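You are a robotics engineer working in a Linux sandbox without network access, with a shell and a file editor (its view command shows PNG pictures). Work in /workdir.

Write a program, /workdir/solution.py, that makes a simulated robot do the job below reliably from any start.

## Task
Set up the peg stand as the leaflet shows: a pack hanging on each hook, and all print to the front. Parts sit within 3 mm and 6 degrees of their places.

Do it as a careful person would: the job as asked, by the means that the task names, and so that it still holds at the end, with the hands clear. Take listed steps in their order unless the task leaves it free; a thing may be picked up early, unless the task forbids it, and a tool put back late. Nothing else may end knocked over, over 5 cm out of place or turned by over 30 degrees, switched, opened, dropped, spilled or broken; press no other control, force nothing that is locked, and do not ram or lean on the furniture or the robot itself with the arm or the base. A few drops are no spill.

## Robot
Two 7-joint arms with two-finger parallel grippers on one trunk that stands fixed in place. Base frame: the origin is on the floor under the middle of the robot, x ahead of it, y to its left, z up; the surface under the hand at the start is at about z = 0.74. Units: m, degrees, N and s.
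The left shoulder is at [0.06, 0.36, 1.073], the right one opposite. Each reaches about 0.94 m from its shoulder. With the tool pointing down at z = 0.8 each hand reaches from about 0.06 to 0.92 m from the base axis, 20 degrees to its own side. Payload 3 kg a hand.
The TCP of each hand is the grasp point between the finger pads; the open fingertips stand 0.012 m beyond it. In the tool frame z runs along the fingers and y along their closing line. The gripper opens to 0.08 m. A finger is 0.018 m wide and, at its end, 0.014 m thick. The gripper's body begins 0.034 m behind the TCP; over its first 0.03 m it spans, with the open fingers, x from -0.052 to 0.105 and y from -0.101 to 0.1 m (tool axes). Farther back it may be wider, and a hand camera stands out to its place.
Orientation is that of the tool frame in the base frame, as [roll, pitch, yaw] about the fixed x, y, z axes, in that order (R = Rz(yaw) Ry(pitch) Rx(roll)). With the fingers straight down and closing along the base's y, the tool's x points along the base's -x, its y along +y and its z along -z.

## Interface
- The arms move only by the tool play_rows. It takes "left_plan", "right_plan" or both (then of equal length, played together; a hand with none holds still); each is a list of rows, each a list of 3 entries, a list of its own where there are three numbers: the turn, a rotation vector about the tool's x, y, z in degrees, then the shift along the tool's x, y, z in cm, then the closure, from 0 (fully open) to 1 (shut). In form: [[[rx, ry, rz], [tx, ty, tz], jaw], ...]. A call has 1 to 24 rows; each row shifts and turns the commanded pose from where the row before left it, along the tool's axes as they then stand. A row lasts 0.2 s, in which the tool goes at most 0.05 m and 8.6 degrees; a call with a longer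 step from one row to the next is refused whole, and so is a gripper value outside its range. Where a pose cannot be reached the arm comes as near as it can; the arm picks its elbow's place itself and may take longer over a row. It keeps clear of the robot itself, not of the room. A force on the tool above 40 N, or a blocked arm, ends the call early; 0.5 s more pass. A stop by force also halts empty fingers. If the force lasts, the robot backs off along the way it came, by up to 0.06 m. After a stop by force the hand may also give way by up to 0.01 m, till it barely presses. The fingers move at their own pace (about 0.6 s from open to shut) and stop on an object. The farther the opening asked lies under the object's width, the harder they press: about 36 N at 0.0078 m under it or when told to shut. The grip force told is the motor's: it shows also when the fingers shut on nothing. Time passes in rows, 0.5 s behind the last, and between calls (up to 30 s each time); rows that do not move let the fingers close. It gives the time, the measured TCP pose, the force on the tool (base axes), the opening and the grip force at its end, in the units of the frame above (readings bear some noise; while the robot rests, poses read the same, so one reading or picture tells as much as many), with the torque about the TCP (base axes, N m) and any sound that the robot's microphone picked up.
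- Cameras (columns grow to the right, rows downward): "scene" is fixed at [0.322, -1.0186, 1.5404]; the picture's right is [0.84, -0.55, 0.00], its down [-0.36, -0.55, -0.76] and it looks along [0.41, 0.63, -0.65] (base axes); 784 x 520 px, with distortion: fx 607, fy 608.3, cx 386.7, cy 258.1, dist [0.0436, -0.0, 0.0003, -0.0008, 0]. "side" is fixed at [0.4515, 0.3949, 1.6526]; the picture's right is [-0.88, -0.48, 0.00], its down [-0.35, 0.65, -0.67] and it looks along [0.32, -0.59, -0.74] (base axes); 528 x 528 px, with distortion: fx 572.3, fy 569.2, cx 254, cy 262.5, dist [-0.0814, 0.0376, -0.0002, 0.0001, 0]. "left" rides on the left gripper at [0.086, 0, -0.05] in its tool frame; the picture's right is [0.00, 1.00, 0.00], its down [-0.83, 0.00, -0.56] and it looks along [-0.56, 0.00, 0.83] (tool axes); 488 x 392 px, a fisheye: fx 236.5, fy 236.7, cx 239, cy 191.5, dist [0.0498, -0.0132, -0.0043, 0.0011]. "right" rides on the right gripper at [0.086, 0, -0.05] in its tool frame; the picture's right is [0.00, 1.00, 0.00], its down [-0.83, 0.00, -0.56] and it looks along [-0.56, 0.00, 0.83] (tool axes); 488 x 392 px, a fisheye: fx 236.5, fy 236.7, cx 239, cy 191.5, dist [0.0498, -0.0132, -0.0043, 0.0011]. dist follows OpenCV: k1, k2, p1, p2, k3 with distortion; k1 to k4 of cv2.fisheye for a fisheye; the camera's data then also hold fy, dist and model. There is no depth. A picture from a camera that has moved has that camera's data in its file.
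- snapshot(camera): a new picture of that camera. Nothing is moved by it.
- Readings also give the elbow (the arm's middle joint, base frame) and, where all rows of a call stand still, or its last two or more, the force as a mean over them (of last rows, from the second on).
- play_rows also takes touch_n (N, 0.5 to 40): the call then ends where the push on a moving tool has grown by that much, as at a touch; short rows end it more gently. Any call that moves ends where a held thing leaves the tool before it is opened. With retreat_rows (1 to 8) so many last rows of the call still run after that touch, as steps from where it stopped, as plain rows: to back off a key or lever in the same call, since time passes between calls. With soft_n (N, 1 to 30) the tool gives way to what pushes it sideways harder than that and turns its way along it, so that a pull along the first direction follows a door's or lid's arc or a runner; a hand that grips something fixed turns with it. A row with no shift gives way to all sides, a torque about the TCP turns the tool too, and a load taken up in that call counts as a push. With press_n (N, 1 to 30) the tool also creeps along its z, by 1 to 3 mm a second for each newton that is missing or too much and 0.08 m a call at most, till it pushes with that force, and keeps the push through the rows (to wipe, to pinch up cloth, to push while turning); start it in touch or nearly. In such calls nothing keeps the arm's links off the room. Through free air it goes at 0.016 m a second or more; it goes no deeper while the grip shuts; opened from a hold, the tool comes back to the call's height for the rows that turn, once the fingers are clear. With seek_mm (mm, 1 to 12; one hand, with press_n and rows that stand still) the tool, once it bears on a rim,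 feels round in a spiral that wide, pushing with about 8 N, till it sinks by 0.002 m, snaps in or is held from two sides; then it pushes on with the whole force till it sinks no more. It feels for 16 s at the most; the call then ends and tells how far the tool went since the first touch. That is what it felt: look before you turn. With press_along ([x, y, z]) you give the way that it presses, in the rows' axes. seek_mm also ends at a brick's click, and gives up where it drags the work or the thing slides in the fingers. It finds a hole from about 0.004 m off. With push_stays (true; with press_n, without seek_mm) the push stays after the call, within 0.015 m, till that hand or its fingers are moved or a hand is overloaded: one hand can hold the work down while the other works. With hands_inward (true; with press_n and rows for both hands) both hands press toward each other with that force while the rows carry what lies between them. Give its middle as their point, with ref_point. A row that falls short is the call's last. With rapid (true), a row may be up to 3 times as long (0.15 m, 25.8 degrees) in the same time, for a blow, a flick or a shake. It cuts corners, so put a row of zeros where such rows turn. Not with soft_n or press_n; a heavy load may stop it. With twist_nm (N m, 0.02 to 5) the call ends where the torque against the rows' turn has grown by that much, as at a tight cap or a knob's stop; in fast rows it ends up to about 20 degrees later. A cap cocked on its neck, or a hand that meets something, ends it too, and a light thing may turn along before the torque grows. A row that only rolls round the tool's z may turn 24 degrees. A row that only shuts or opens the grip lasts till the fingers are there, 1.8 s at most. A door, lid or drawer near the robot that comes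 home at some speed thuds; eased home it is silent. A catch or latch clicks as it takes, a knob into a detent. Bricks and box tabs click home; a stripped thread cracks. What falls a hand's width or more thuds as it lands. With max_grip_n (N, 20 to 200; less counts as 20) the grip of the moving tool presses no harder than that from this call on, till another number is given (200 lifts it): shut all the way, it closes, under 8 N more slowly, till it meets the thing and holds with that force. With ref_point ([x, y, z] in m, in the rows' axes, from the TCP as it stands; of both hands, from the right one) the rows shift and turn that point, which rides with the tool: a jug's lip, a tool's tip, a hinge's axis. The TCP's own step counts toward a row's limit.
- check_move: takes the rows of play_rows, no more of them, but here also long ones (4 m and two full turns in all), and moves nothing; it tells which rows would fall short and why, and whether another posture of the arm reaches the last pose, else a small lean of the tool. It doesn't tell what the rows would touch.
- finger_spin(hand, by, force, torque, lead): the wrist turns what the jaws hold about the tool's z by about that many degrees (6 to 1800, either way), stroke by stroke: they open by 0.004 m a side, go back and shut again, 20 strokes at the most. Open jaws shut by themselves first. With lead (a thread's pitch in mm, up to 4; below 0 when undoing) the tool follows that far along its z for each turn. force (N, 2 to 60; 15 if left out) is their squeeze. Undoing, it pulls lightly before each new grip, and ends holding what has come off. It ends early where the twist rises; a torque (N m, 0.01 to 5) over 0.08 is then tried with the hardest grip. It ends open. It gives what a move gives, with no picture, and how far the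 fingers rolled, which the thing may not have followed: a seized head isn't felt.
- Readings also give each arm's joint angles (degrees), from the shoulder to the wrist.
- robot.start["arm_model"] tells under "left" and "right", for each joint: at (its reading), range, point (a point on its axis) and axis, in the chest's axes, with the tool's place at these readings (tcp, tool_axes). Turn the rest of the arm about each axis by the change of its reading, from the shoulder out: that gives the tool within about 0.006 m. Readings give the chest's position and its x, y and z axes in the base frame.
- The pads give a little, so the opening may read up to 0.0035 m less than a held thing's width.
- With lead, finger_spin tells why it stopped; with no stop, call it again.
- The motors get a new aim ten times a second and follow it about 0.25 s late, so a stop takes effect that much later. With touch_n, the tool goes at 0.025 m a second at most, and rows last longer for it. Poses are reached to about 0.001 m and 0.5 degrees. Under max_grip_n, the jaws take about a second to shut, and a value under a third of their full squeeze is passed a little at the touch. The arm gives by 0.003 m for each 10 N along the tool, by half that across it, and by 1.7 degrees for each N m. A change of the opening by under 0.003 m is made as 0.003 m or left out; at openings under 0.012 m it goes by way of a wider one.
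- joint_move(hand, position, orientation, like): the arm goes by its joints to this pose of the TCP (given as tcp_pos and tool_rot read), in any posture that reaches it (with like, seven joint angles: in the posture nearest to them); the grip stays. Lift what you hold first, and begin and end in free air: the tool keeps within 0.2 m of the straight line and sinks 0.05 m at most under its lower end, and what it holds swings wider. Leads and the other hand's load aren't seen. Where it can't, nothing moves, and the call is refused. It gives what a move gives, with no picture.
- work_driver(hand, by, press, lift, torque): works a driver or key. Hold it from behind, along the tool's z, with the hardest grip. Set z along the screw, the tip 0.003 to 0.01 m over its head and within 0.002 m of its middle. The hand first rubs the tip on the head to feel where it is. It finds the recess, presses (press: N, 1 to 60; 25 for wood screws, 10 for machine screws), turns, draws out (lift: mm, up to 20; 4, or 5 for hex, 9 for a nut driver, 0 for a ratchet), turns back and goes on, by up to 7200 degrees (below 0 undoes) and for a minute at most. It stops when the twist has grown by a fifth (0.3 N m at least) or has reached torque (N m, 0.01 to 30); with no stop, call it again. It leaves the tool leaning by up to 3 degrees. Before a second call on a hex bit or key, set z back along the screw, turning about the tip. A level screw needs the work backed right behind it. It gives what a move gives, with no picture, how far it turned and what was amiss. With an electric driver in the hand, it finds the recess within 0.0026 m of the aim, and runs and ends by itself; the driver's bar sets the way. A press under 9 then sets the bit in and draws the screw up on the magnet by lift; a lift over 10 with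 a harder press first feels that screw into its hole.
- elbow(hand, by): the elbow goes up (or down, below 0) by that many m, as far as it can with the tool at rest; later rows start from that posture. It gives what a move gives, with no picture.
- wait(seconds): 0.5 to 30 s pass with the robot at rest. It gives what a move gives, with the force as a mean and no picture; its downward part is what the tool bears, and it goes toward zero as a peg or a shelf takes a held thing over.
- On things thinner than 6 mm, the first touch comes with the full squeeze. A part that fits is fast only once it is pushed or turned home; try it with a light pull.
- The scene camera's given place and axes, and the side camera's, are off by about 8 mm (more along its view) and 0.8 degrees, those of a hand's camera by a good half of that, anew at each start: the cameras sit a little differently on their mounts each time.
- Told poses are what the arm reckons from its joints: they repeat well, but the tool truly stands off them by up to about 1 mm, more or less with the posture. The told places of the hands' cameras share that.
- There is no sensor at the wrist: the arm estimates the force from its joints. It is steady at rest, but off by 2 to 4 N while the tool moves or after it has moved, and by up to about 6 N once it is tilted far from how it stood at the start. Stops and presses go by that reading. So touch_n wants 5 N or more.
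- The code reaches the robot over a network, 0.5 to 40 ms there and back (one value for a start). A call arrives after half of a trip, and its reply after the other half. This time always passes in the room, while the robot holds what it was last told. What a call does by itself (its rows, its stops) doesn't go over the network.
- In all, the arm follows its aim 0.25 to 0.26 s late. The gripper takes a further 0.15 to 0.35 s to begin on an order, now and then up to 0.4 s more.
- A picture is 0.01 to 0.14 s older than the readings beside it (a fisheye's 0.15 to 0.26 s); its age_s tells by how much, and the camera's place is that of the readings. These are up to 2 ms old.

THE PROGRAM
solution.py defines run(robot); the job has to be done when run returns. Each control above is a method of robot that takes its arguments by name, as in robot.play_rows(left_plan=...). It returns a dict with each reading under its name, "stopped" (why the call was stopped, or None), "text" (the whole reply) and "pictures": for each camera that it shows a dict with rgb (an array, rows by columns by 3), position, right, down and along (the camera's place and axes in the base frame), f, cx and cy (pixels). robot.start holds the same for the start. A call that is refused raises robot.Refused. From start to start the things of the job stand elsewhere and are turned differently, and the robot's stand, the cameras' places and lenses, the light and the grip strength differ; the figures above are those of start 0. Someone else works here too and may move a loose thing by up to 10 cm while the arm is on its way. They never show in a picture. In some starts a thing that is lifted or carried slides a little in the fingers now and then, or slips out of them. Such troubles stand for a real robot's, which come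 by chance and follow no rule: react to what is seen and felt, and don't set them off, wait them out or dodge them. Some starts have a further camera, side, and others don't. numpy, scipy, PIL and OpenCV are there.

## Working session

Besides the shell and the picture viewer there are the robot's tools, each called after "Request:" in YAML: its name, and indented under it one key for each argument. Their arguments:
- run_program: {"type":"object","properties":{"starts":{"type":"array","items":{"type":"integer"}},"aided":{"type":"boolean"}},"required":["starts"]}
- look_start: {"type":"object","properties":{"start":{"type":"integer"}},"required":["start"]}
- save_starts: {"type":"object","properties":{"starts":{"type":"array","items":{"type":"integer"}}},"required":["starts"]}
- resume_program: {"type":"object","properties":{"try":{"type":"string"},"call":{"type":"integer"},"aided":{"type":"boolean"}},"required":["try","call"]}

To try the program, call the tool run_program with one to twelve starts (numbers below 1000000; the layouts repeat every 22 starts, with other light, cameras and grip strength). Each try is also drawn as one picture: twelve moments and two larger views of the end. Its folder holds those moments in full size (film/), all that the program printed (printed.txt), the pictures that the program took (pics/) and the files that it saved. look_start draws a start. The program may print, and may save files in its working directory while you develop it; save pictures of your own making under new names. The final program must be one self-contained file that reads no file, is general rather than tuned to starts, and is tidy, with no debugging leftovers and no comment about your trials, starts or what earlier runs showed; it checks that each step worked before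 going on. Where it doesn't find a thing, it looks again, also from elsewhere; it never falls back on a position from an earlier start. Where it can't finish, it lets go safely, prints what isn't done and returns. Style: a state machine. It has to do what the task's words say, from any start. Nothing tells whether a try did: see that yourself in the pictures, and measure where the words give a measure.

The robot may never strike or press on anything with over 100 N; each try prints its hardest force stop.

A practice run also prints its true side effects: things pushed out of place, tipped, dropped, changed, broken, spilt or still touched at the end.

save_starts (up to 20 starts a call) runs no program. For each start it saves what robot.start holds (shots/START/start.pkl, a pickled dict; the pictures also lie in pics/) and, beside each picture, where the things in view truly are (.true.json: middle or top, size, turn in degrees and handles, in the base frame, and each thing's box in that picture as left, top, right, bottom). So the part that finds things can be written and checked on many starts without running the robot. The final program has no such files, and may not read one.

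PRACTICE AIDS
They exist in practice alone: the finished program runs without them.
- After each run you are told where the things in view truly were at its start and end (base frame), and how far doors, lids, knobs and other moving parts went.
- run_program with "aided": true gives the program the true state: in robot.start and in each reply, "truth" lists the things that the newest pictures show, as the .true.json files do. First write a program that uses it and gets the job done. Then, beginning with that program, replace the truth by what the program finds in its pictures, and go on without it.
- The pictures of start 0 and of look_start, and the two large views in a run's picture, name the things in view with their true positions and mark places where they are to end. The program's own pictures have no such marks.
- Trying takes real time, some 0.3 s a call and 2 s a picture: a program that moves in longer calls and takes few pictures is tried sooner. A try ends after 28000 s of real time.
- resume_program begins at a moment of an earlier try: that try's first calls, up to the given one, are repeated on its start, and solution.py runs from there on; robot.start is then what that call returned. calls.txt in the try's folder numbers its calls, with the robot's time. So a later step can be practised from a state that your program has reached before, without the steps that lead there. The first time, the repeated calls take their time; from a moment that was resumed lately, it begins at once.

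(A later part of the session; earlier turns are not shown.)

Request:
run_program:
  starts: [0,1,2,3,4,5,6,7,8,9,11,13]
  aided: true

```text
start 0: the program ran to its end; ended at 130 s after 93 calls; force stops 0; side effects: ps header is still touched; picture: runs/007_start0/film.png
truly, at the start (base frame, m): display hook middle [0.68, 0.065, 0.785], turned -90.0 degrees; pack of hair pins middle [0.715, -0.726, 0.793], turned 155.0 degrees; display hook middle [0.68, 0.0, 0.785], turned -90.0 degrees; pack of hair ties middle [0.612, -0.349, 0.793], turned 72.0 degrees; display hook middle [0.68, -0.065, 0.785], turned -90.0 degrees; pack of hair clips middle [0.688, -0.574, 0.793], turned 31.0 degrees; header board middle [0.845, 0.03, 0.781], turned -90.0 degrees; peg stand frame middle [0.76, -0.3, 0.848], turned -90.0 degrees
truly, at the end (base frame, m): display hook middle [0.77, -0.215, 0.899], turned -90.0 degrees; pack of hair pins middle [0.715, -0.726, 0.793], turned 155.0 degrees; display hook middle [0.621, -0.037, 0.75], turned 70.0 degrees; pack of hair ties middle [0.612, -0.35, 0.793], turned 72.0 degrees; display hook middle [0.77, -0.385, 0.899], turned -90.0 degrees; pack of hair clips middle [0.689, -0.574, 0.793], turned 31.0 degrees; header board middle [0.845, 0.03, 0.832], turned -90.0 degrees; peg stand frame middle [0.76, -0.3, 0.848], turned -90.0 degrees
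hook0held t None w 0.019 (array([-29.,   1., -29.]), [0.68, -0.064, 0.785], -90.0, 1)
hook0over t None w 0.019 (array([-29.,  -0., -32.]), [0.77, -0.385, 0.939], -90.0, 3)
depth [ 0.  -0.3  3. ]
hook1held t None w 0.019 (array([-27.,   0., -29.]), [0.68, 0.0, 0.785], -90.0, 1)
STOP 31.5 right [ 0.7022 -0.0014  0.8841] 0.0 stopped in row 1 (right hand): the held thing left the tool; the commanded pose is now the measured one []
hook1lost t None w 0.0 (array([-22.,  66., -99.]), [0.68, 0.065, 0.785], -90.0, 1)
hook2held t None w 0.019 (array([-29.,   0., -29.]), [0.68, 0.065, 0.785], -90.0, 1)
hook2over t None w 0.019 (array([-29.,   0., -29.]), [0.77, -0.215, 0.942], -90.0, 0)
depth [0.  0.4 0.6]
pinspre t None w 0.0721 (array([ -0.,   0., -89.]), [0.715, -0.726, 0.793], 155.0, 0)
pinsheld t None w 0.0449 (array([  0.,   1., -27.]), [0.716, -0.726, 0.793], 155.0, 0)
pinsback t None w 0.0449 (array([  0.,   0., -26.]), [0.715, -0.727, 0.825], 155.0, 1)
tiespre t None w 0.0721 (array([  1.,   0., -88.]), [0.612, -0.349, 0.793], 72.0, 0)
tiesheld t None w 0.0449 (array([ -1.,   0., -26.]), [0.611, -0.349, 0.793], 72.0, 0)
tiesback t None w 0.0449 (array([  0.,   0., -26.]), [0.612, -0.349, 0.825], 72.0, 0)
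clipspre t None w 0.0721 (array([  0.,  -0., -88.]), [0.688, -0.574, 0.793], 31.0, 0)
clipsheld t None w 0.0449 (array([  0.,  -0., -26.]), [0.688, -0.574, 0.793], 31.0, 0)
clipsback t None w 0.0449 (array([  1.,   0., -26.]), [0.688, -0.574, 0.824], 31.0, 1)
headheld t None w 0.0041 (array([   0., -128.,  -29.]), [0.845, 0.03, 0.781], -90.0, 0)
headback t None w 0.0041 (array([   0., -128.,  -29.]), [0.845, 0.03, 0.832], -90.0, 0)

start 1: the program ran to its end; ended at 143 s after 97 calls; force stops 0; side effects: ps header is still touched; picture: runs/007_start1/film.png
truly, at the start (base frame, m): display hook middle [0.68, 0.215, 0.785], turned -90.0 degrees; pack of hair pins middle [0.662, -0.374, 0.793], turned 126.0 degrees; display hook middle [0.68, 0.15, 0.785], turned -90.0 degrees; pack of hair ties middle [0.639, -0.136, 0.793], turned -110.0 degrees; display hook middle [0.68, 0.085, 0.785], turned -90.0 degrees; pack of hair clips middle [0.812, -0.442, 0.793], turned 36.0 degrees; header board middle [0.845, 0.18, 0.781], turned -90.0 degrees; peg stand frame middle [0.76, -0.15, 0.848], turned -90.0 degrees
truly, at the end (base frame, m): display hook middle [0.781, -0.075, 0.899], turned -93.0 degrees; pack of hair pins middle [0.662, -0.374, 0.793], turned 126.0 degrees; display hook middle [0.776, -0.161, 0.899], turned -93.0 degrees; pack of hair ties middle [0.639, -0.135, 0.793], turned -110.0 degrees; display hook middle [0.771, -0.245, 0.899], turned -93.0 degrees; pack of hair clips middle [0.811, -0.443, 0.793], turned 36.0 degrees; header board middle [0.836, 0.19, 0.805], turned -94.0 degrees; peg stand frame middle [0.767, -0.16, 0.848], turned -93.0 degrees
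hook0held t None w 0.0192 (array([-29.,   0., -29.]), [0.68, 0.085, 0.785], -90.0, 1)
hook0over t None w 0.0192 (array([-29.,   1., -29.]), [0.77, -0.235, 0.942], -90.0, 0)
depth [-0.3  0.1  0.7]
hook1held t None w 0.0192 (array([-27.,   0., -27.]), [0.68, 0.149, 0.785], -90.0, 1)
hook1over t None w 0.0192 (array([-27.,   1., -28.]), [0.769, -0.151, 0.941], -90.0, 0)
depth [-0.9 -1.  18.2]
hook2held t None w 0.0192 (array([-28.,   0., -28.]), [0.68, 0.215, 0.785], -90.0, 1)
hook2over t None w 0.0192 (array([-27.,   1., -28.]), [0.77, -0.064, 0.942], -90.0, 0)
depth [-0.6  0.6  6.2]
pinspre t None w 0.0722 (array([  0.,  -1., -87.]), [0.662, -0.374, 0.793], 126.0, 0)
pinsheld t None w 0.0451 (array([ -0.,   1., -25.]), [0.661, -0.373, 0.793], 126.0, 0)
pinsback t None w 0.0451 (array([  1.,   0., -25.]), [0.663, -0.373, 0.826], 126.0, 1)
tiespre t None w 0.0722 (array([ -0.,  -1., -87.]), [0.639, -0.136, 0.793], -110.0, 0)
tiesheld t None w 0.0451 (array([  0.,   0., -24.]), [0.64, -0.135, 0.793], -110.0, 0)
tiesback t None w 0.0451 (array([ -0.,   0., -25.]), [0.639, -0.135, 0.825], -110.0, 0)
clipspre t None w 0.0722 (array([ -0.,   1., -87.]), [0.812, -0.442, 0.793], 36.0, 0)
clipsheld t None w 0.0451 (array([ -0.,   1., -25.]), [0.812, -0.442, 0.793], 36.0, 0)
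clipsback t None w 0.0451 (array([ -0.,  -0., -25.]), [0.811, -0.443, 0.826], 36.0, 0)
headheld t None w 0.0041 (array([   0., -129.,  -29.]), [0.845, 0.18, 0.781], -90.0, 0)
headback t None w 0.0044 (array([  -9., -118.,  -56.]), [0.836, 0.19, 0.805], -94.0, 13)

start 2: the program ran to its end; ended at 145 s after 97 calls; force stops 1, the hardest at 40 N; side effects: ps header is still touched; picture: runs/007_start2/film.png
truly, at the start (base frame, m): display hook middle [0.68, 0.065, 0.785], turned -90.0 degrees; pack of hair pins middle [0.65, -0.561, 0.793], turned 9.0 degrees; display hook middle [0.68, 0.0, 0.785], turned -90.0 degrees; pack of hair ties middle [0.565, -0.737, 0.793], turned -123.0 degrees; display hook middle [0.68, -0.065, 0.785], turned -90.0 degrees; pack of hair clips middle [0.654, -0.625, 0.793], turned -23.0 degrees; header board middle [0.845, 0.03, 0.781], turned -90.0 degrees; peg stand frame middle [0.76, -0.3, 0.848], turned -90.0 degrees
truly, at the end (base frame, m): display hook middle [0.77, -0.21, 0.904], turned -90.0 degrees; pack of hair pins middle [0.669, -0.58, 0.793], turned 30.0 degrees; display hook middle [0.77, -0.3, 0.9], turned -89.0 degrees; pack of hair ties middle [0.565, -0.736, 0.793], turned -123.0 degrees; display hook middle [0.77, -0.386, 0.899], turned -90.0 degrees; pack of hair clips middle [0.573, -0.571, 0.763], turned 5.0 degrees; header board middle [0.845, 0.029, 0.831], turned -90.0 degrees; peg stand frame middle [0.76, -0.3, 0.848], turned -90.0 degrees
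hook0held t None w 0.0191 (array([-29.,   0., -29.]), [0.68, -0.065, 0.785], -90.0, 1)
hook0over t None w 0.0191 (array([-29.,  -1., -29.]), [0.77, -0.386, 0.942], -90.0, 0)
depth [-0.3 -0.7  0.7]
hook1held t None w 0.0191 (array([-30.,  -0., -29.]), [0.68, 0.001, 0.785], -90.0, 1)
hook1over t None w 0.0191 (array([-30.,   0., -29.]), [0.77, -0.299, 0.942], -90.0, 1)
depth [-0.2 -0.6  6.4]
hook2held t None w 0.0191 (array([-29.,   0., -29.]), [0.68, 0.067, 0.785], -90.0, 1)
hook2over t None w 0.0191 (array([-29.,  -0., -29.]), [0.77, -0.212, 0.942], -90.0, 0)
depth [0.3 0.7 7.4]
pinspre t None w 0.0719 (array([  0.,   0., -86.]), [0.65, -0.561, 0.793], 9.0, 0)
pinsheld t None w 0.0452 (array([  1.,  -0., -24.]), [0.651, -0.561, 0.793], 9.0, 0)
pinsback t None w 0.0452 (array([ -0.,  -0., -25.]), [0.65, -0.562, 0.825], 9.0, 0)
tiespre t None w 0.0723 (array([  1.,  -0., -87.]), [0.565, -0.737, 0.793], -123.0, 0)
tiesheld t None w 0.0452 (array([  1.,  -0., -25.]), [0.565, -0.737, 0.793], -123.0, 1)
tiesback t None w 0.0452 (array([  0.,   0., -25.]), [0.565, -0.737, 0.825], -123.0, 1)
clipspre t None w 0.0719 (array([ -0.,   1., -86.]), [0.654, -0.625, 0.793], -23.0, 0)
clipsheld t None w 0.0452 (array([  1.,   1., -25.]), [0.654, -0.625, 0.793], -23.0, 1)
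STOP 121.2 right [ 0.6278 -0.5787  0.8888] 0.0452 stopped in row 6 (right hand): the force on the tool passed its limit at 40 N (the readings are from after the stop); the commanded pose is now the measured one []
clipsback t None w 0.0452 (array([  0.,   1., -19.]), [0.628, -0.578, 0.87], -23.0, 1)
headheld t None w 0.004 (array([   0., -129.,  -29.]), [0.845, 0.03, 0.781], -90.0, 0)
headback t None w 0.004 (array([   0., -129.,  -30.]), [0.845, 0.029, 0.831], -90.0, 0)

start 3: the program ran to its end; ended at 145 s after 98 calls; force stops 1, the hardest at 40 N; side effects: ps header is still touched; picture: runs/007_start3/film.png
truly, at the start (base frame, m): display hook middle [0.68, 0.115, 0.785], turned -90.0 degrees; pack of hair pins middle [0.646, -0.611, 0.793], turned 96.0 degrees; display hook middle [0.68, 0.05, 0.785], turned -90.0 degrees; pack of hair ties middle [0.71, -0.507, 0.793], turned -129.0 degrees; display hook middle [0.68, -0.015, 0.785], turned -90.0 degrees; pack of hair clips middle [0.587, -0.475, 0.793], turned -23.0 degrees; header board middle [0.845, 0.08, 0.781], turned -90.0 degrees; peg stand frame middle [0.76, -0.25, 0.848], turned -90.0 degrees
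truly, at the end (base frame, m): display hook middle [0.77, -0.165, 0.9], turned -90.0 degrees; pack of hair pins middle [0.646, -0.61, 0.793], turned 96.0 degrees; display hook middle [0.77, -0.25, 0.899], turned -90.0 degrees; pack of hair ties middle [0.699, -0.499, 0.793], turned -129.0 degrees; display hook middle [0.77, -0.336, 0.899], turned -90.0 degrees; pack of hair clips middle [0.588, -0.475, 0.793], turned -23.0 degrees; header board middle [0.844, 0.08, 0.831], turned -90.0 degrees; peg stand frame middle [0.76, -0.25, 0.848], turned -90.0 degrees
hook0held t None w 0.0191 (array([-29.,   0., -29.]), [0.68, -0.015, 0.785], -90.0, 1)
hook0over t None w 0.0191 (array([-28.,  -0., -34.]), [0.771, -0.336, 0.937], -90.0, 2)
depth [-0.2 -0.7  4.3]
hook1held t None w 0.0191 (array([-29.,  -0., -29.]), [0.68, 0.05, 0.785], -90.0, 1)
hook1over t None w 0.0191 (array([-29.,  -1., -29.]), [0.77, -0.25, 0.942], -90.0, 1)
depth [-0.1 -0.1  0.6]
hook2held t None w 0.0191 (array([-29.,   0., -30.]), [0.68, 0.116, 0.785], -90.0, 1)
hook2over t None w 0.0191 (array([-30.,   0., -30.]), [0.769, -0.164, 0.941], -90.0, 1)
depth [-0.6 -0.4  5.7]
pinspre t None w 0.072 (array([  2.,  -2., -87.]), [0.646, -0.611, 0.793], 96.0, 0)
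pinsheld t None w 0.0451 (array([  1.,  -0., -24.]), [0.646, -0.61, 0.793], 96.0, 0)
pinsback t None w 0.0451 (array([  1.,  -0., -24.]), [0.646, -0.611, 0.825], 96.0, 0)
tiespre t None w 0.072 (array([  0.,  -2., -87.]), [0.71, -0.507, 0.793], -129.0, 0)
tiesheld t None w 0.0451 (array([ -0.,  -0., -25.]), [0.71, -0.506, 0.793], -129.0, 1)
STOP 96.6 right [ 0.6438 -0.4829  0.9141] 0.0446 stopped in row 5 (right hand): the force on the tool passed its limit at 40 N (the readings are from after the stop); the commanded pose is now the measured one []
tiesback t None w 0.0446 (array([ -2.,   1., -19.]), [0.642, -0.482, 0.895], -129.0, 10)
clipspre t None w 0.0715 (array([ -1.,   1., -87.]), [0.587, -0.475, 0.793], -23.0, 0)
clipsheld t None w 0.0451 (array([ -0.,   0., -25.]), [0.588, -0.475, 0.793], -23.0, 0)
clipsback t None w 0.0451 (array([  0.,   0., -26.]), [0.588, -0.475, 0.824], -23.0, 0)
headheld t None w 0.0039 (array([   0., -128.,  -29.]), [0.845, 0.08, 0.781], -90.0, 0)
headback t None w 0.0039 (array([  -0., -128.,  -30.]), [0.844, 0.08, 0.831], -90.0, 0)

start 4: the program ran to its end; ended at 151 s after 97 calls; force stops 0; side effects: ps header is still touched; picture: runs/007_start4/film.png
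truly, at the start (base frame, m): display hook middle [0.68, 0.065, 0.785], turned -90.0 degrees; pack of hair pins middle [0.669, -0.555, 0.793], turned 117.0 degrees; display hook middle [0.68, 0.0, 0.785], turned -90.0 degrees; pack of hair ties middle [0.807, -0.551, 0.793], turned 17.0 degrees; display hook middle [0.68, -0.065, 0.785], turned -90.0 degrees; pack of hair clips middle [0.637, -0.329, 0.793], turned -2.0 degrees; header board middle [0.845, 0.03, 0.781], turned -90.0 degrees; peg stand frame middle [0.76, -0.3, 0.848], turned -90.0 degrees
truly, at the end (base frame, m): display hook middle [0.77, -0.215, 0.899], turned -90.0 degrees; pack of hair pins middle [0.67, -0.556, 0.793], turned 117.0 degrees; display hook middle [0.77, -0.3, 0.9], turned -90.0 degrees; pack of hair ties middle [0.807, -0.552, 0.793], turned 17.0 degrees; display hook middle [0.77, -0.386, 0.9], turned -90.0 degrees; pack of hair clips middle [0.636, -0.329, 0.793], turned -2.0 degrees; header board middle [0.845, 0.03, 0.831], turned -90.0 degrees; peg stand frame middle [0.76, -0.3, 0.848], turned -90.0 degrees
hook0held t None w 0.0189 (array([-28.,   1., -29.]), [0.68, -0.065, 0.785], -90.0, 1)
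hook0over t None w 0.0189 (array([-29.,   0., -29.]), [0.769, -0.386, 0.941], -90.0, 0)
depth [-1.5 -0.2 19.2]
hook1held t None w 0.0192 (array([-30.,   1., -29.]), [0.68, 0.0, 0.785], -90.0, 1)
hook1over t None w 0.0192 (array([-30.,   1., -29.]), [0.771, -0.301, 0.941], -90.0, 0)
depth [ 0.7 -0.4 27.7]
hook2held t None w 0.0189 (array([-28.,   0., -30.]), [0.68, 0.065, 0.785], -90.0, 1)
hook2over t None w 0.0189 (array([-29.,   0., -30.]), [0.769, -0.216, 0.942], -90.0, 1)
depth [-0.4 -0.4  0.9]
pinspre t None w 0.0721 (array([ -1.,   0., -88.]), [0.669, -0.555, 0.793], 117.0, 0)
pinsheld t None w 0.0451 (array([  0.,  -0., -26.]), [0.67, -0.556, 0.793], 117.0, 0)
pinsback t None w 0.0451 (array([ -0.,  -1., -26.]), [0.669, -0.556, 0.824], 117.0, 0)
tiespre t None w 0.0721 (array([ -0.,  -0., -86.]), [0.807, -0.551, 0.793], 17.0, 0)
tiesheld t None w 0.0451 (array([  0.,   0., -25.]), [0.807, -0.551, 0.793], 17.0, 0)
tiesback t None w 0.0451 (array([  1.,  -1., -24.]), [0.807, -0.552, 0.825], 17.0, 0)
clipspre t None w 0.0721 (array([  0.,  -1., -87.]), [0.637, -0.329, 0.793], -2.0, 0)
clipsheld t None w 0.0451 (array([  0.,  -1., -25.]), [0.637, -0.33, 0.793], -2.0, 1)
clipsback t None w 0.0451 (array([  0.,  -1., -25.]), [0.637, -0.329, 0.825], -2.0, 1)
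headheld t None w 0.0038 (array([   0., -127.,  -30.]), [0.845, 0.03, 0.781], -90.0, 0)
headback t None w 0.0038 (array([   0., -127.,  -30.]), [0.845, 0.03, 0.831], -90.0, 0)

start 5: the program ran to its end; ended at 146 s after 97 calls; force stops 0; side effects: ps header is still touched; picture: runs/007_start5/film.png
truly, at the start (base frame, m): display hook middle [0.68, 0.115, 0.785], turned -90.0 degrees; pack of hair pins middle [0.731, -0.783, 0.793], turned -157.0 degrees; display hook middle [0.68, 0.05, 0.785], turned -90.0 degrees; pack of hair ties middle [0.6, -0.489, 0.793], turned -150.0 degrees; display hook middle [0.68, -0.015, 0.785], turned -90.0 degrees; pack of hair clips middle [0.77, -0.531, 0.793], turned 116.0 degrees; header board middle [0.845, 0.08, 0.781], turned -90.0 degrees; peg stand frame middle [0.76, -0.25, 0.848], turned -90.0 degrees
truly, at the end (base frame, m): display hook middle [0.77, -0.165, 0.899], turned -90.0 degrees; pack of hair pins middle [0.731, -0.781, 0.793], turned -157.0 degrees; display hook middle [0.77, -0.25, 0.899], turned -90.0 degrees; pack of hair ties middle [0.599, -0.489, 0.793], turned -150.0 degrees; display hook middle [0.77, -0.335, 0.9], turned -90.0 degrees; pack of hair clips middle [0.77, -0.531, 0.793], turned 116.0 degrees; header board middle [0.845, 0.08, 0.829], turned -90.0 degrees; peg stand frame middle [0.76, -0.25, 0.848], turned -90.0 degrees
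hook0held t None w 0.0193 (array([-29.,  -0., -29.]), [0.68, -0.016, 0.785], -90.0, 1)
hook0over t None w 0.0193 (array([-30.,   0., -30.]), [0.769, -0.336, 0.94], -90.0, 0)
depth [-0.2 -0.3  7.3]
hook1held t None w 0.0193 (array([-29.,  -0., -30.]), [0.68, 0.05, 0.785], -90.0, 1)
hook1over t None w 0.0193 (array([-30.,  -1., -30.]), [0.769, -0.25, 0.941], -90.0, 0)
depth [-0.1  0.3  0.8]
hook2held t None w 0.0193 (array([-29.,   0., -28.]), [0.68, 0.115, 0.785], -90.0, 1)
hook2over t None w 0.0193 (array([-30.,   0., -29.]), [0.769, -0.166, 0.941], -90.0, 0)
depth [-0.4 -0.5  0.4]
pinspre t None w 0.0723 (array([ -2.,   0., -87.]), [0.731, -0.783, 0.793], -157.0, 0)
pinsheld t None w 0.0452 (array([ -1.,   1., -25.]), [0.731, -0.782, 0.793], -157.0, 1)
pinsback t None w 0.0452 (array([ -2.,   1., -24.]), [0.731, -0.782, 0.825], -157.0, 1)
tiespre t None w 0.072 (array([  1.,   0., -87.]), [0.6, -0.489, 0.793], -150.0, 0)
tiesheld t None w 0.0451 (array([  0.,   0., -25.]), [0.599, -0.489, 0.793], -150.0, 0)
tiesback t None w 0.0451 (array([  1.,  -0., -25.]), [0.6, -0.489, 0.826], -150.0, 1)
clipspre t None w 0.0721 (array([  0.,  -1., -87.]), [0.77, -0.531, 0.793], 116.0, 0)
clipsheld t None w 0.0451 (array([ -1.,  -0., -25.]), [0.769, -0.531, 0.793], 116.0, 1)
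clipsback t None w 0.0451 (array([ -0.,  -0., -25.]), [0.77, -0.531, 0.826], 116.0, 1)
headheld t None w 0.004 (array([   0., -129.,  -29.]), [0.845, 0.08, 0.781], -90.0, 0)
headback t None w 0.004 (array([   0., -128.,  -31.]), [0.845, 0.08, 0.829], -90.0, 1)

start 6: the program ran to its end; ended at 150 s after 97 calls; force stops 0; side effects: ps header is still touched; picture: runs/007_start6/film.png
truly, at the start (base frame, m): display hook middle [0.68, 0.115, 0.785], turned -90.0 degrees; pack of hair pins middle [0.787, -0.565, 0.793], turned -45.0 degrees; display hook middle [0.68, 0.05, 0.785], turned -90.0 degrees; pack of hair ties middle [0.773, -0.684, 0.793], turned -175.0 degrees; display hook middle [0.68, -0.015, 0.785], turned -90.0 degrees; pack of hair clips middle [0.611, -0.417, 0.793], turned -54.0 degrees; header board middle [0.845, 0.08, 0.781], turned -90.0 degrees; peg stand frame middle [0.76, -0.25, 0.848], turned -90.0 degrees
truly, at the end (base frame, m): display hook middle [0.77, -0.165, 0.9], turned -90.0 degrees; pack of hair pins middle [0.786, -0.564, 0.793], turned -45.0 degrees; display hook middle [0.77, -0.25, 0.899], turned -90.0 degrees; pack of hair ties middle [0.773, -0.685, 0.793], turned -175.0 degrees; display hook middle [0.77, -0.334, 0.899], turned -90.0 degrees; pack of hair clips middle [0.61, -0.416, 0.793], turned -54.0 degrees; header board middle [0.845, 0.08, 0.83], turned -90.0 degrees; peg stand frame middle [0.76, -0.25, 0.848], turned -90.0 degrees
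hook0held t None w 0.0192 (array([-29.,  -0., -29.]), [0.68, -0.015, 0.785], -90.0, 1)
hook0over t None w 0.0192 (array([-29.,   1., -29.]), [0.77, -0.334, 0.942], -90.0, 0)
depth [-0.5 -0.2  0.8]
hook1held t None w 0.0192 (array([-29.,   1., -28.]), [0.68, 0.05, 0.785], -90.0, 1)
hook1over t None w 0.0192 (array([-29.,   1., -29.]), [0.77, -0.249, 0.94], -90.0, 1)
depth [ 0.4 -0.1 28.7]
hook2held t None w 0.0192 (array([-29.,  -0., -29.]), [0.68, 0.116, 0.785], -90.0, 1)
hook2over t None w 0.0192 (array([-29.,  -0., -28.]), [0.77, -0.164, 0.943], -90.0, 0)
depth [ 0.  -0.7  6.5]
pinspre t None w 0.0722 (array([  0.,  -1., -86.]), [0.787, -0.565, 0.793], -45.0, 0)
pinsheld t None w 0.0452 (array([ -1.,  -1., -24.]), [0.785, -0.564, 0.793], -45.0, 0)
pinsback t None w 0.0452 (array([ -0.,  -1., -24.]), [0.786, -0.564, 0.825], -45.0, 0)
tiespre t None w 0.072 (array([  1.,  -2., -85.]), [0.773, -0.684, 0.793], -175.0, 0)
tiesheld t None w 0.045 (array([  1.,  -3., -23.]), [0.773, -0.685, 0.793], -175.0, 1)
tiesback t None w 0.045 (array([  1.,  -2., -23.]), [0.773, -0.684, 0.826], -175.0, 0)
clipspre t None w 0.072 (array([  1.,  -1., -87.]), [0.611, -0.417, 0.793], -54.0, 0)
clipsheld t None w 0.045 (array([  1.,   1., -25.]), [0.611, -0.416, 0.793], -54.0, 1)
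clipsback t None w 0.045 (array([  0.,   0., -25.]), [0.61, -0.416, 0.825], -54.0, 1)
headheld t None w 0.004 (array([   0., -128.,  -29.]), [0.845, 0.08, 0.781], -90.0, 0)
headback t None w 0.004 (array([   0., -127.,  -30.]), [0.845, 0.08, 0.83], -90.0, 0)

start 7: the program ran to its end; ended at 137 s after 98 calls; force stops 0; side effects: none; picture: runs/007_start7/film.png
truly, at the start (base frame, m): display hook middle [0.68, 0.115, 0.785], turned -90.0 degrees; pack of hair pins middle [0.817, -0.567, 0.793], turned -58.0 degrees; display hook middle [0.68, 0.05, 0.785], turned -90.0 degrees; pack of hair ties middle [0.692, -0.638, 0.793], turned -70.0 degrees; display hook middle [0.68, -0.015, 0.785], turned -90.0 degrees; pack of hair clips middle [0.719, -0.525, 0.793], turned -113.0 degrees; header board middle [0.845, 0.08, 0.781], turned -90.0 degrees; peg stand frame middle [0.76, -0.25, 0.848], turned -90.0 degrees
truly, at the end (base frame, m): display hook middle [0.77, -0.165, 0.9], turned -90.0 degrees; pack of hair pins middle [0.888, -0.579, 0.772], turned -113.0 degrees; display hook middle [0.77, -0.25, 0.899], turned -90.0 degrees; pack of hair ties middle [0.692, -0.637, 0.793], turned -70.0 degrees; display hook middle [0.77, -0.336, 0.899], turned -90.0 degrees; pack of hair clips middle [0.778, -0.55, 0.75], turned -113.0 degrees; header board middle [0.751, 0.094, 0.746], turned -89.0 degrees; peg stand frame middle [0.76, -0.25, 0.848], turned -90.0 degrees
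hook0held t None w 0.0189 (array([-29.,  -1., -29.]), [0.68, -0.016, 0.785], -90.0, 1)
hook0over t None w 0.0189 (array([-29.,  -1., -29.]), [0.769, -0.336, 0.942], -90.0, 1)
depth [0.  0.5 0.7]
hook1held t None w 0.0189 (array([-28.,  -1., -29.]), [0.68, 0.048, 0.785], -90.0, 1)
hook1over t None w 0.0189 (array([-28.,  -1., -29.]), [0.769, -0.252, 0.941], -90.0, 1)
depth [ 0.  -0.5 10.6]
hook2held t None w 0.0189 (array([-28.,  -1., -29.]), [0.68, 0.113, 0.785], -90.0, 1)
hook2over t None w 0.0189 (array([-28.,  -1., -35.]), [0.769, -0.167, 0.936], -90.0, 3)
depth [-0.3 -0.9 24.3]
pinspre t None w 0.0719 (array([  1.,  -0., -87.]), [0.817, -0.567, 0.793], -58.0, 0)
pinsheld t None w 0.0451 (array([  1.,  -0., -25.]), [0.816, -0.567, 0.793], -58.0, 1)
pinsback t None w 0.0451 (array([  1.,   0., -24.]), [0.817, -0.567, 0.827], -58.0, 2)
tiespre t None w 0.0722 (array([  0.,  -1., -87.]), [0.692, -0.638, 0.793], -70.0, 0)
tiesheld t None w 0.0451 (array([  0.,   0., -25.]), [0.692, -0.637, 0.793], -70.0, 0)
tiesback t None w 0.0451 (array([ -1.,   0., -25.]), [0.692, -0.637, 0.825], -70.0, 0)
clipspre t None w 0.0722 (array([  59.,  -25., -129.]), [0.778, -0.55, 0.75], -113.0, 90)
MOVED [ 0.719 -0.525  0.793]
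clipspre t None w 0.0722 (array([   0.,    0., -129.]), [0.778, -0.55, 0.75], -113.0, 90)
clipsheld t None w 0.0009 (array([ -0.,   0., -68.]), [0.778, -0.55, 0.75], -113.0, 90)
clipsback t None w 0.0009 (array([   1.,    0., -200.]), [0.778, -0.55, 0.75], -113.0, 90)
headheld t None w 0.004 (array([   0., -128.,  -29.]), [0.845, 0.08, 0.781], -90.0, 0)
STOP 132.2 left [0.749  0.2201 1.0294] 0.0 stopped in row 7 (left hand): the held thing left the tool; the commanded pose is now the measured one []
headback t None w 0.0 (array([ -93., -113., -115.]), [0.751, 0.094, 0.746], -89.0, 84)

start 8: the program ran to its end; ended at 124 s after 81 calls; force stops 0; side effects: ps header is still touched; picture: runs/007_start8/film.png
truly, at the start (base frame, m): display hook middle [0.68, 0.215, 0.785], turned -90.0 degrees; pack of hair pins middle [0.804, -0.52, 0.793], turned -131.0 degrees; display hook middle [0.68, 0.15, 0.785], turned -90.0 degrees; pack of hair ties middle [0.616, -0.091, 0.793], turned -146.0 degrees; display hook middle [0.68, 0.085, 0.785], turned -90.0 degrees; pack of hair clips middle [0.881, -0.31, 0.793], turned 105.0 degrees; header board middle [0.845, 0.18, 0.781], turned -90.0 degrees; peg stand frame middle [0.76, -0.15, 0.848], turned -90.0 degrees
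truly, at the end (base frame, m): display hook middle [0.779, -0.074, 0.899], turned -93.0 degrees; pack of hair pins middle [0.805, -0.52, 0.793], turned -131.0 degrees; display hook middle [0.775, -0.16, 0.899], turned -93.0 degrees; pack of hair ties middle [0.629, -0.357, 0.763], turned -143.0 degrees; display hook middle [0.771, -0.244, 0.899], turned -93.0 degrees; pack of hair clips middle [0.881, -0.31, 0.793], turned 105.0 degrees; header board middle [0.836, 0.191, 0.805], turned -94.0 degrees; peg stand frame middle [0.765, -0.159, 0.848], turned -93.0 degrees
hook0held t None w 0.0192 (array([-28.,  -1., -29.]), [0.68, 0.085, 0.785], -90.0, 1)
hook0over t None w 0.0192 (array([-28.,  -1., -30.]), [0.769, -0.235, 0.941], -90.0, 0)
depth [-0.6  0.6  6.5]
hook1held t None w 0.0192 (array([-28.,  -1., -29.]), [0.68, 0.149, 0.785], -90.0, 1)
hook1over t None w 0.0192 (array([-28.,  -0., -29.]), [0.769, -0.151, 0.942], -90.0, 0)
depth [-0.7  0.1 12.3]
hook2held t None w 0.0192 (array([-28.,  -1., -29.]), [0.68, 0.214, 0.785], -90.0, 1)
hook2over t None w 0.0192 (array([-29.,  -0., -29.]), [0.769, -0.066, 0.942], -90.0, 0)
depth [-0.7 -0.   8.3]
pinspre t None w 0.0722 (array([ -1.,   1., -88.]), [0.804, -0.52, 0.793], -131.0, 0)
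pinsheld t None w 0.045 (array([ -1.,   1., -26.]), [0.804, -0.52, 0.793], -131.0, 0)
pinsback t None w 0.045 (array([ -1.,   1., -26.]), [0.804, -0.52, 0.826], -131.0, 0)
tiespre t None w 0.0719 (array([  2.,   0., -88.]), [0.616, -0.091, 0.793], -146.0, 0)
tiesheld t None w 0.045 (array([  0.,   0., -26.]), [0.615, -0.092, 0.793], -146.0, 0)
STOP 99.3 right [ 0.5497 -0.4512  0.9703] 0.0251 stopped in row 10 (right hand): the held thing left the tool; the commanded pose is now the measured one ['heard: thud']
tiesback t None w 0.0251 (array([  79.,   94., -207.]), [0.629, -0.357, 0.763], -143.0, 90)
headheld t None w 0.004 (array([   1., -128.,  -29.]), [0.845, 0.18, 0.781], -90.0, 0)
headback t None w 0.0047 (array([  -8., -116.,  -56.]), [0.836, 0.191, 0.805], -94.0, 13)

start 9: the program ran to its end; ended at 143 s after 98 calls; force stops 0; side effects: ps header is still touched; picture: runs/007_start9/film.png
truly, at the start (base frame, m): display hook middle [0.68, 0.115, 0.785], turned -90.0 degrees; pack of hair pins middle [0.726, -0.688, 0.793], turned 149.0 degrees; display hook middle [0.68, 0.05, 0.785], turned -90.0 degrees; pack of hair ties middle [0.726, -0.481, 0.793], turned 107.0 degrees; display hook middle [0.68, -0.015, 0.785], turned -90.0 degrees; pack of hair clips middle [0.651, -0.611, 0.793], turned -151.0 degrees; header board middle [0.845, 0.08, 0.781], turned -90.0 degrees; peg stand frame middle [0.76, -0.25, 0.848], turned -90.0 degrees
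truly, at the end (base frame, m): display hook middle [0.77, -0.166, 0.9], turned -89.0 degrees; pack of hair pins middle [0.789, -0.739, 0.763], turned 127.0 degrees; display hook middle [0.77, -0.256, 0.904], turned -90.0 degrees; pack of hair ties middle [0.726, -0.481, 0.793], turned 107.0 degrees; display hook middle [0.77, -0.335, 0.899], turned -90.0 degrees; pack of hair clips middle [0.681, -0.666, 0.75], turned -151.0 degrees; header board middle [0.844, 0.08, 0.831], turned -90.0 degrees; peg stand frame middle [0.76, -0.25, 0.848], turned -90.0 degrees
hook0held t None w 0.0189 (array([-29.,  -0., -29.]), [0.68, -0.015, 0.785], -90.0, 1)
hook0over t None w 0.0189 (array([-29.,  -1., -30.]), [0.769, -0.336, 0.941], -90.0, 1)
depth [-0.4  0.3  1.1]
hook1held t None w 0.0189 (array([-28.,   0., -27.]), [0.68, 0.049, 0.785], -90.0, 1)
hook1over t None w 0.0189 (array([-29.,  -0., -27.]), [0.769, -0.253, 0.941], -90.0, 0)
depth [-0.3 -1.7  7.8]
hook2held t None w 0.0189 (array([-28.,   0., -29.]), [0.68, 0.115, 0.785], -90.0, 1)
hook2over t None w 0.0189 (array([-28.,  -0., -29.]), [0.769, -0.165, 0.942], -90.0, 1)
depth [-0.9  0.7 10.3]
pinspre t None w 0.0719 (array([ -0.,   1., -88.]), [0.726, -0.688, 0.793], 149.0, 0)
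pinsheld t None w 0.0451 (array([  0.,   1., -26.]), [0.726, -0.688, 0.793], 149.0, 1)
pinsback t None w 0.0451 (array([ -0.,  -0., -25.]), [0.727, -0.689, 0.826], 149.0, 1)
tiespre t None w 0.0722 (array([ -1.,  -1., -85.]), [0.726, -0.481, 0.793], 107.0, 0)
tiesheld t None w 0.0451 (array([ -1.,  -0., -24.]), [0.726, -0.481, 0.793], 107.0, 0)
tiesback t None w 0.0451 (array([  0.,  -1., -24.]), [0.726, -0.481, 0.826], 107.0, 0)
clipspre t None w 0.0719 (array([  29.,  -56., -130.]), [0.681, -0.666, 0.75], -151.0, 90)
MOVED [ 0.651 -0.611  0.793]
clipspre t None w 0.0719 (array([  -2.,   -1., -131.]), [0.681, -0.666, 0.75], -151.0, 90)
clipsheld t None w 0.0 (array([ -1.,  -1., -67.]), [0.681, -0.666, 0.75], -151.0, 90)
clipsback t None w 0.0 (array([  -1.,   -1., -199.]), [0.681, -0.666, 0.75], -151.0, 90)
headheld t None w 0.004 (array([   0., -128.,  -29.]), [0.845, 0.08, 0.781], -90.0, 0)
headback t None w 0.004 (array([   0., -127.,  -29.]), [0.844, 0.08, 0.831], -90.0, 0)

start 11: the program ran to its end; ended at 142 s after 94 calls; force stops 2, the hardest at 79 N; side effects: ps header is still touched; picture: runs/007_start11/film.png
truly, at the start (base frame, m): display hook middle [0.68, 0.115, 0.785], turned -90.0 degrees; pack of hair pins middle [0.736, -0.46, 0.793], turned 40.0 degrees; display hook middle [0.68, 0.05, 0.785], turned -90.0 degrees; pack of hair ties middle [0.716, -0.715, 0.793], turned -17.0 degrees; display hook middle [0.68, -0.015, 0.785], turned -90.0 degrees; pack of hair clips middle [0.81, -0.527, 0.793], turned -163.0 degrees; header board middle [0.845, 0.08, 0.781], turned -90.0 degrees; peg stand frame middle [0.76, -0.25, 0.848], turned -90.0 degrees
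truly, at the end (base frame, m): display hook middle [0.77, -0.165, 0.899], turned -90.0 degrees; pack of hair pins middle [0.736, -0.46, 0.793], turned 40.0 degrees; display hook middle [0.77, -0.25, 0.899], turned -90.0 degrees; pack of hair ties middle [0.717, -0.714, 0.793], turned -17.0 degrees; display hook middle [0.77, -0.335, 0.899], turned -90.0 degrees; pack of hair clips middle [0.809, -0.527, 0.793], turned -163.0 degrees; header board middle [0.844, 0.08, 0.829], turned -90.0 degrees; peg stand frame middle [0.76, -0.25, 0.848], turned -90.0 degrees
hook0held t None w 0.0192 (array([-29.,  -0., -28.]), [0.68, -0.015, 0.785], -90.0, 1)
hook0over t None w 0.0192 (array([-29.,   0., -28.]), [0.77, -0.335, 0.942], -90.0, 0)
depth [-0.1  0.2  0.7]
hook1held t None w 0.019 (array([-28.,   0., -29.]), [0.68, 0.05, 0.785], -90.0, 1)
hook1over t None w 0.019 (array([-28.,  -0., -28.]), [0.769, -0.25, 0.942], -90.0, 0)
depth [-0.4 -0.4  6.8]
hook2held t None w 0.0192 (array([-29.,  -1., -28.]), [0.68, 0.114, 0.785], -90.0, 1)
hook2over t None w 0.0192 (array([-28.,  -0., -29.]), [0.769, -0.166, 0.941], -90.0, 0)
depth [-0.3  0.   0.9]
STOP 66.2 right [ 0.7362 -0.4594  0.9212] 0.072 stopped in row 3 (right hand): the force on the tool passed its limit at 79 N (the readings are from after the stop); the commanded pose is now the measured one []
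pinspre t None w 0.072 (array([  -0.,   -1., -128.]), [0.736, -0.46, 0.793], 40.0, 0)
STOP 67.4 right [ 0.7418 -0.4589  0.9145] 0.072 stopped in row 4 (right hand): the force on the tool passed its limit at 45 N (the readings are from after the stop); the commanded pose is now the measured one []
pinsheld t None w 0.0002 (array([  -5.,   -1., -122.]), [0.736, -0.46, 0.793], 40.0, 0)
pinsback t None w 0.0002 (array([   0.,    0., -157.]), [0.736, -0.46, 0.793], 40.0, 0)
tiespre t None w 0.0718 (array([  2.,   1., -90.]), [0.716, -0.715, 0.793], -17.0, 0)
tiesheld t None w 0.045 (array([  1.,   2., -28.]), [0.715, -0.714, 0.793], -17.0, 0)
tiesback t None w 0.045 (array([  0.,   2., -29.]), [0.717, -0.714, 0.822], -17.0, 0)
clipspre t None w 0.072 (array([  1.,  -1., -86.]), [0.81, -0.527, 0.793], -163.0, 0)
clipsheld t None w 0.045 (array([  0.,  -1., -25.]), [0.809, -0.527, 0.793], -163.0, 0)
clipsback t None w 0.045 (array([  0.,  -2., -25.]), [0.81, -0.527, 0.825], -163.0, 0)
headheld t None w 0.004 (array([   0., -128.,  -29.]), [0.845, 0.08, 0.781], -90.0, 0)
headback t None w 0.004 (array([  -0., -127.,  -29.]), [0.844, 0.08, 0.83], -90.0, 0)

start 13: the program ran to its end; ended at 145 s after 97 calls; force stops 0; side effects: ps header is still touched; picture: runs/007_start13/film.png
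truly, at the start (base frame, m): display hook middle [0.68, 0.165, 0.785], turned -90.0 degrees; pack of hair pins middle [0.811, -0.478, 0.793], turned 90.0 degrees; display hook middle [0.68, 0.1, 0.785], turned -90.0 degrees; pack of hair ties middle [0.62, -0.14, 0.793], turned 62.0 degrees; display hook middle [0.68, 0.035, 0.785], turned -90.0 degrees; pack of hair clips middle [0.652, -0.55, 0.793], turned 1.0 degrees; header board middle [0.845, 0.13, 0.781], turned -90.0 degrees; peg stand frame middle [0.76, -0.2, 0.848], turned -90.0 degrees
truly, at the end (base frame, m): display hook middle [0.77, -0.121, 0.904], turned -91.0 degrees; pack of hair pins middle [0.811, -0.478, 0.793], turned 90.0 degrees; display hook middle [0.77, -0.201, 0.899], turned -90.0 degrees; pack of hair ties middle [0.62, -0.14, 0.793], turned 62.0 degrees; display hook middle [0.77, -0.285, 0.899], turned -90.0 degrees; pack of hair clips middle [0.651, -0.55, 0.793], turned 1.0 degrees; header board middle [0.845, 0.129, 0.83], turned -90.0 degrees; peg stand frame middle [0.76, -0.2, 0.848], turned -90.0 degrees
hook0held t None w 0.0191 (array([-30.,  -0., -29.]), [0.68, 0.035, 0.785], -90.0, 1)
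hook0over t None w 0.0191 (array([-30.,  -1., -29.]), [0.77, -0.285, 0.941], -90.0, 1)
depth [-0.2  0.5  0.8]
hook1held t None w 0.0191 (array([-29.,  -0., -29.]), [0.68, 0.099, 0.785], -90.0, 1)
hook1over t None w 0.0191 (array([-30.,  -0., -29.]), [0.769, -0.202, 0.942], -90.0, 1)
depth [-0.2  0.4  6.5]
hook2held t None w 0.0191 (array([-30.,  -0., -29.]), [0.68, 0.163, 0.785], -90.0, 1)
hook2over t None w 0.0191 (array([-30.,  -1., -29.]), [0.769, -0.119, 0.941], -90.0, 1)
depth [ 0.  -1.7  7.7]
pinspre t None w 0.0721 (array([ -0.,  -1., -88.]), [0.811, -0.478, 0.793], 90.0, 0)
pinsheld t None w 0.045 (array([  0.,  -1., -25.]), [0.811, -0.479, 0.793], 90.0, 0)
pinsback t None w 0.045 (array([  0.,  -0., -25.]), [0.811, -0.479, 0.826], 90.0, 0)
tiespre t None w 0.0721 (array([  1.,  -0., -87.]), [0.62, -0.14, 0.793], 62.0, 0)
tiesheld t None w 0.0448 (array([  0.,   0., -25.]), [0.62, -0.14, 0.793], 62.0, 0)
tiesback t None w 0.0448 (array([ -0.,   0., -25.]), [0.62, -0.14, 0.825], 62.0, 0)
clipspre t None w 0.0718 (array([  0.,  -1., -87.]), [0.652, -0.55, 0.793], 1.0, 0)
clipsheld t None w 0.045 (array([  0.,   0., -26.]), [0.652, -0.55, 0.793], 1.0, 0)
clipsback t None w 0.045 (array([  0.,   0., -26.]), [0.651, -0.551, 0.825], 1.0, 0)
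headheld t None w 0.004 (array([   0., -128.,  -29.]), [0.845, 0.13, 0.781], -90.0, 0)
headback t None w 0.004 (array([   0., -128.,  -30.]), [0.845, 0.129, 0.83], -90.0, 1)
```

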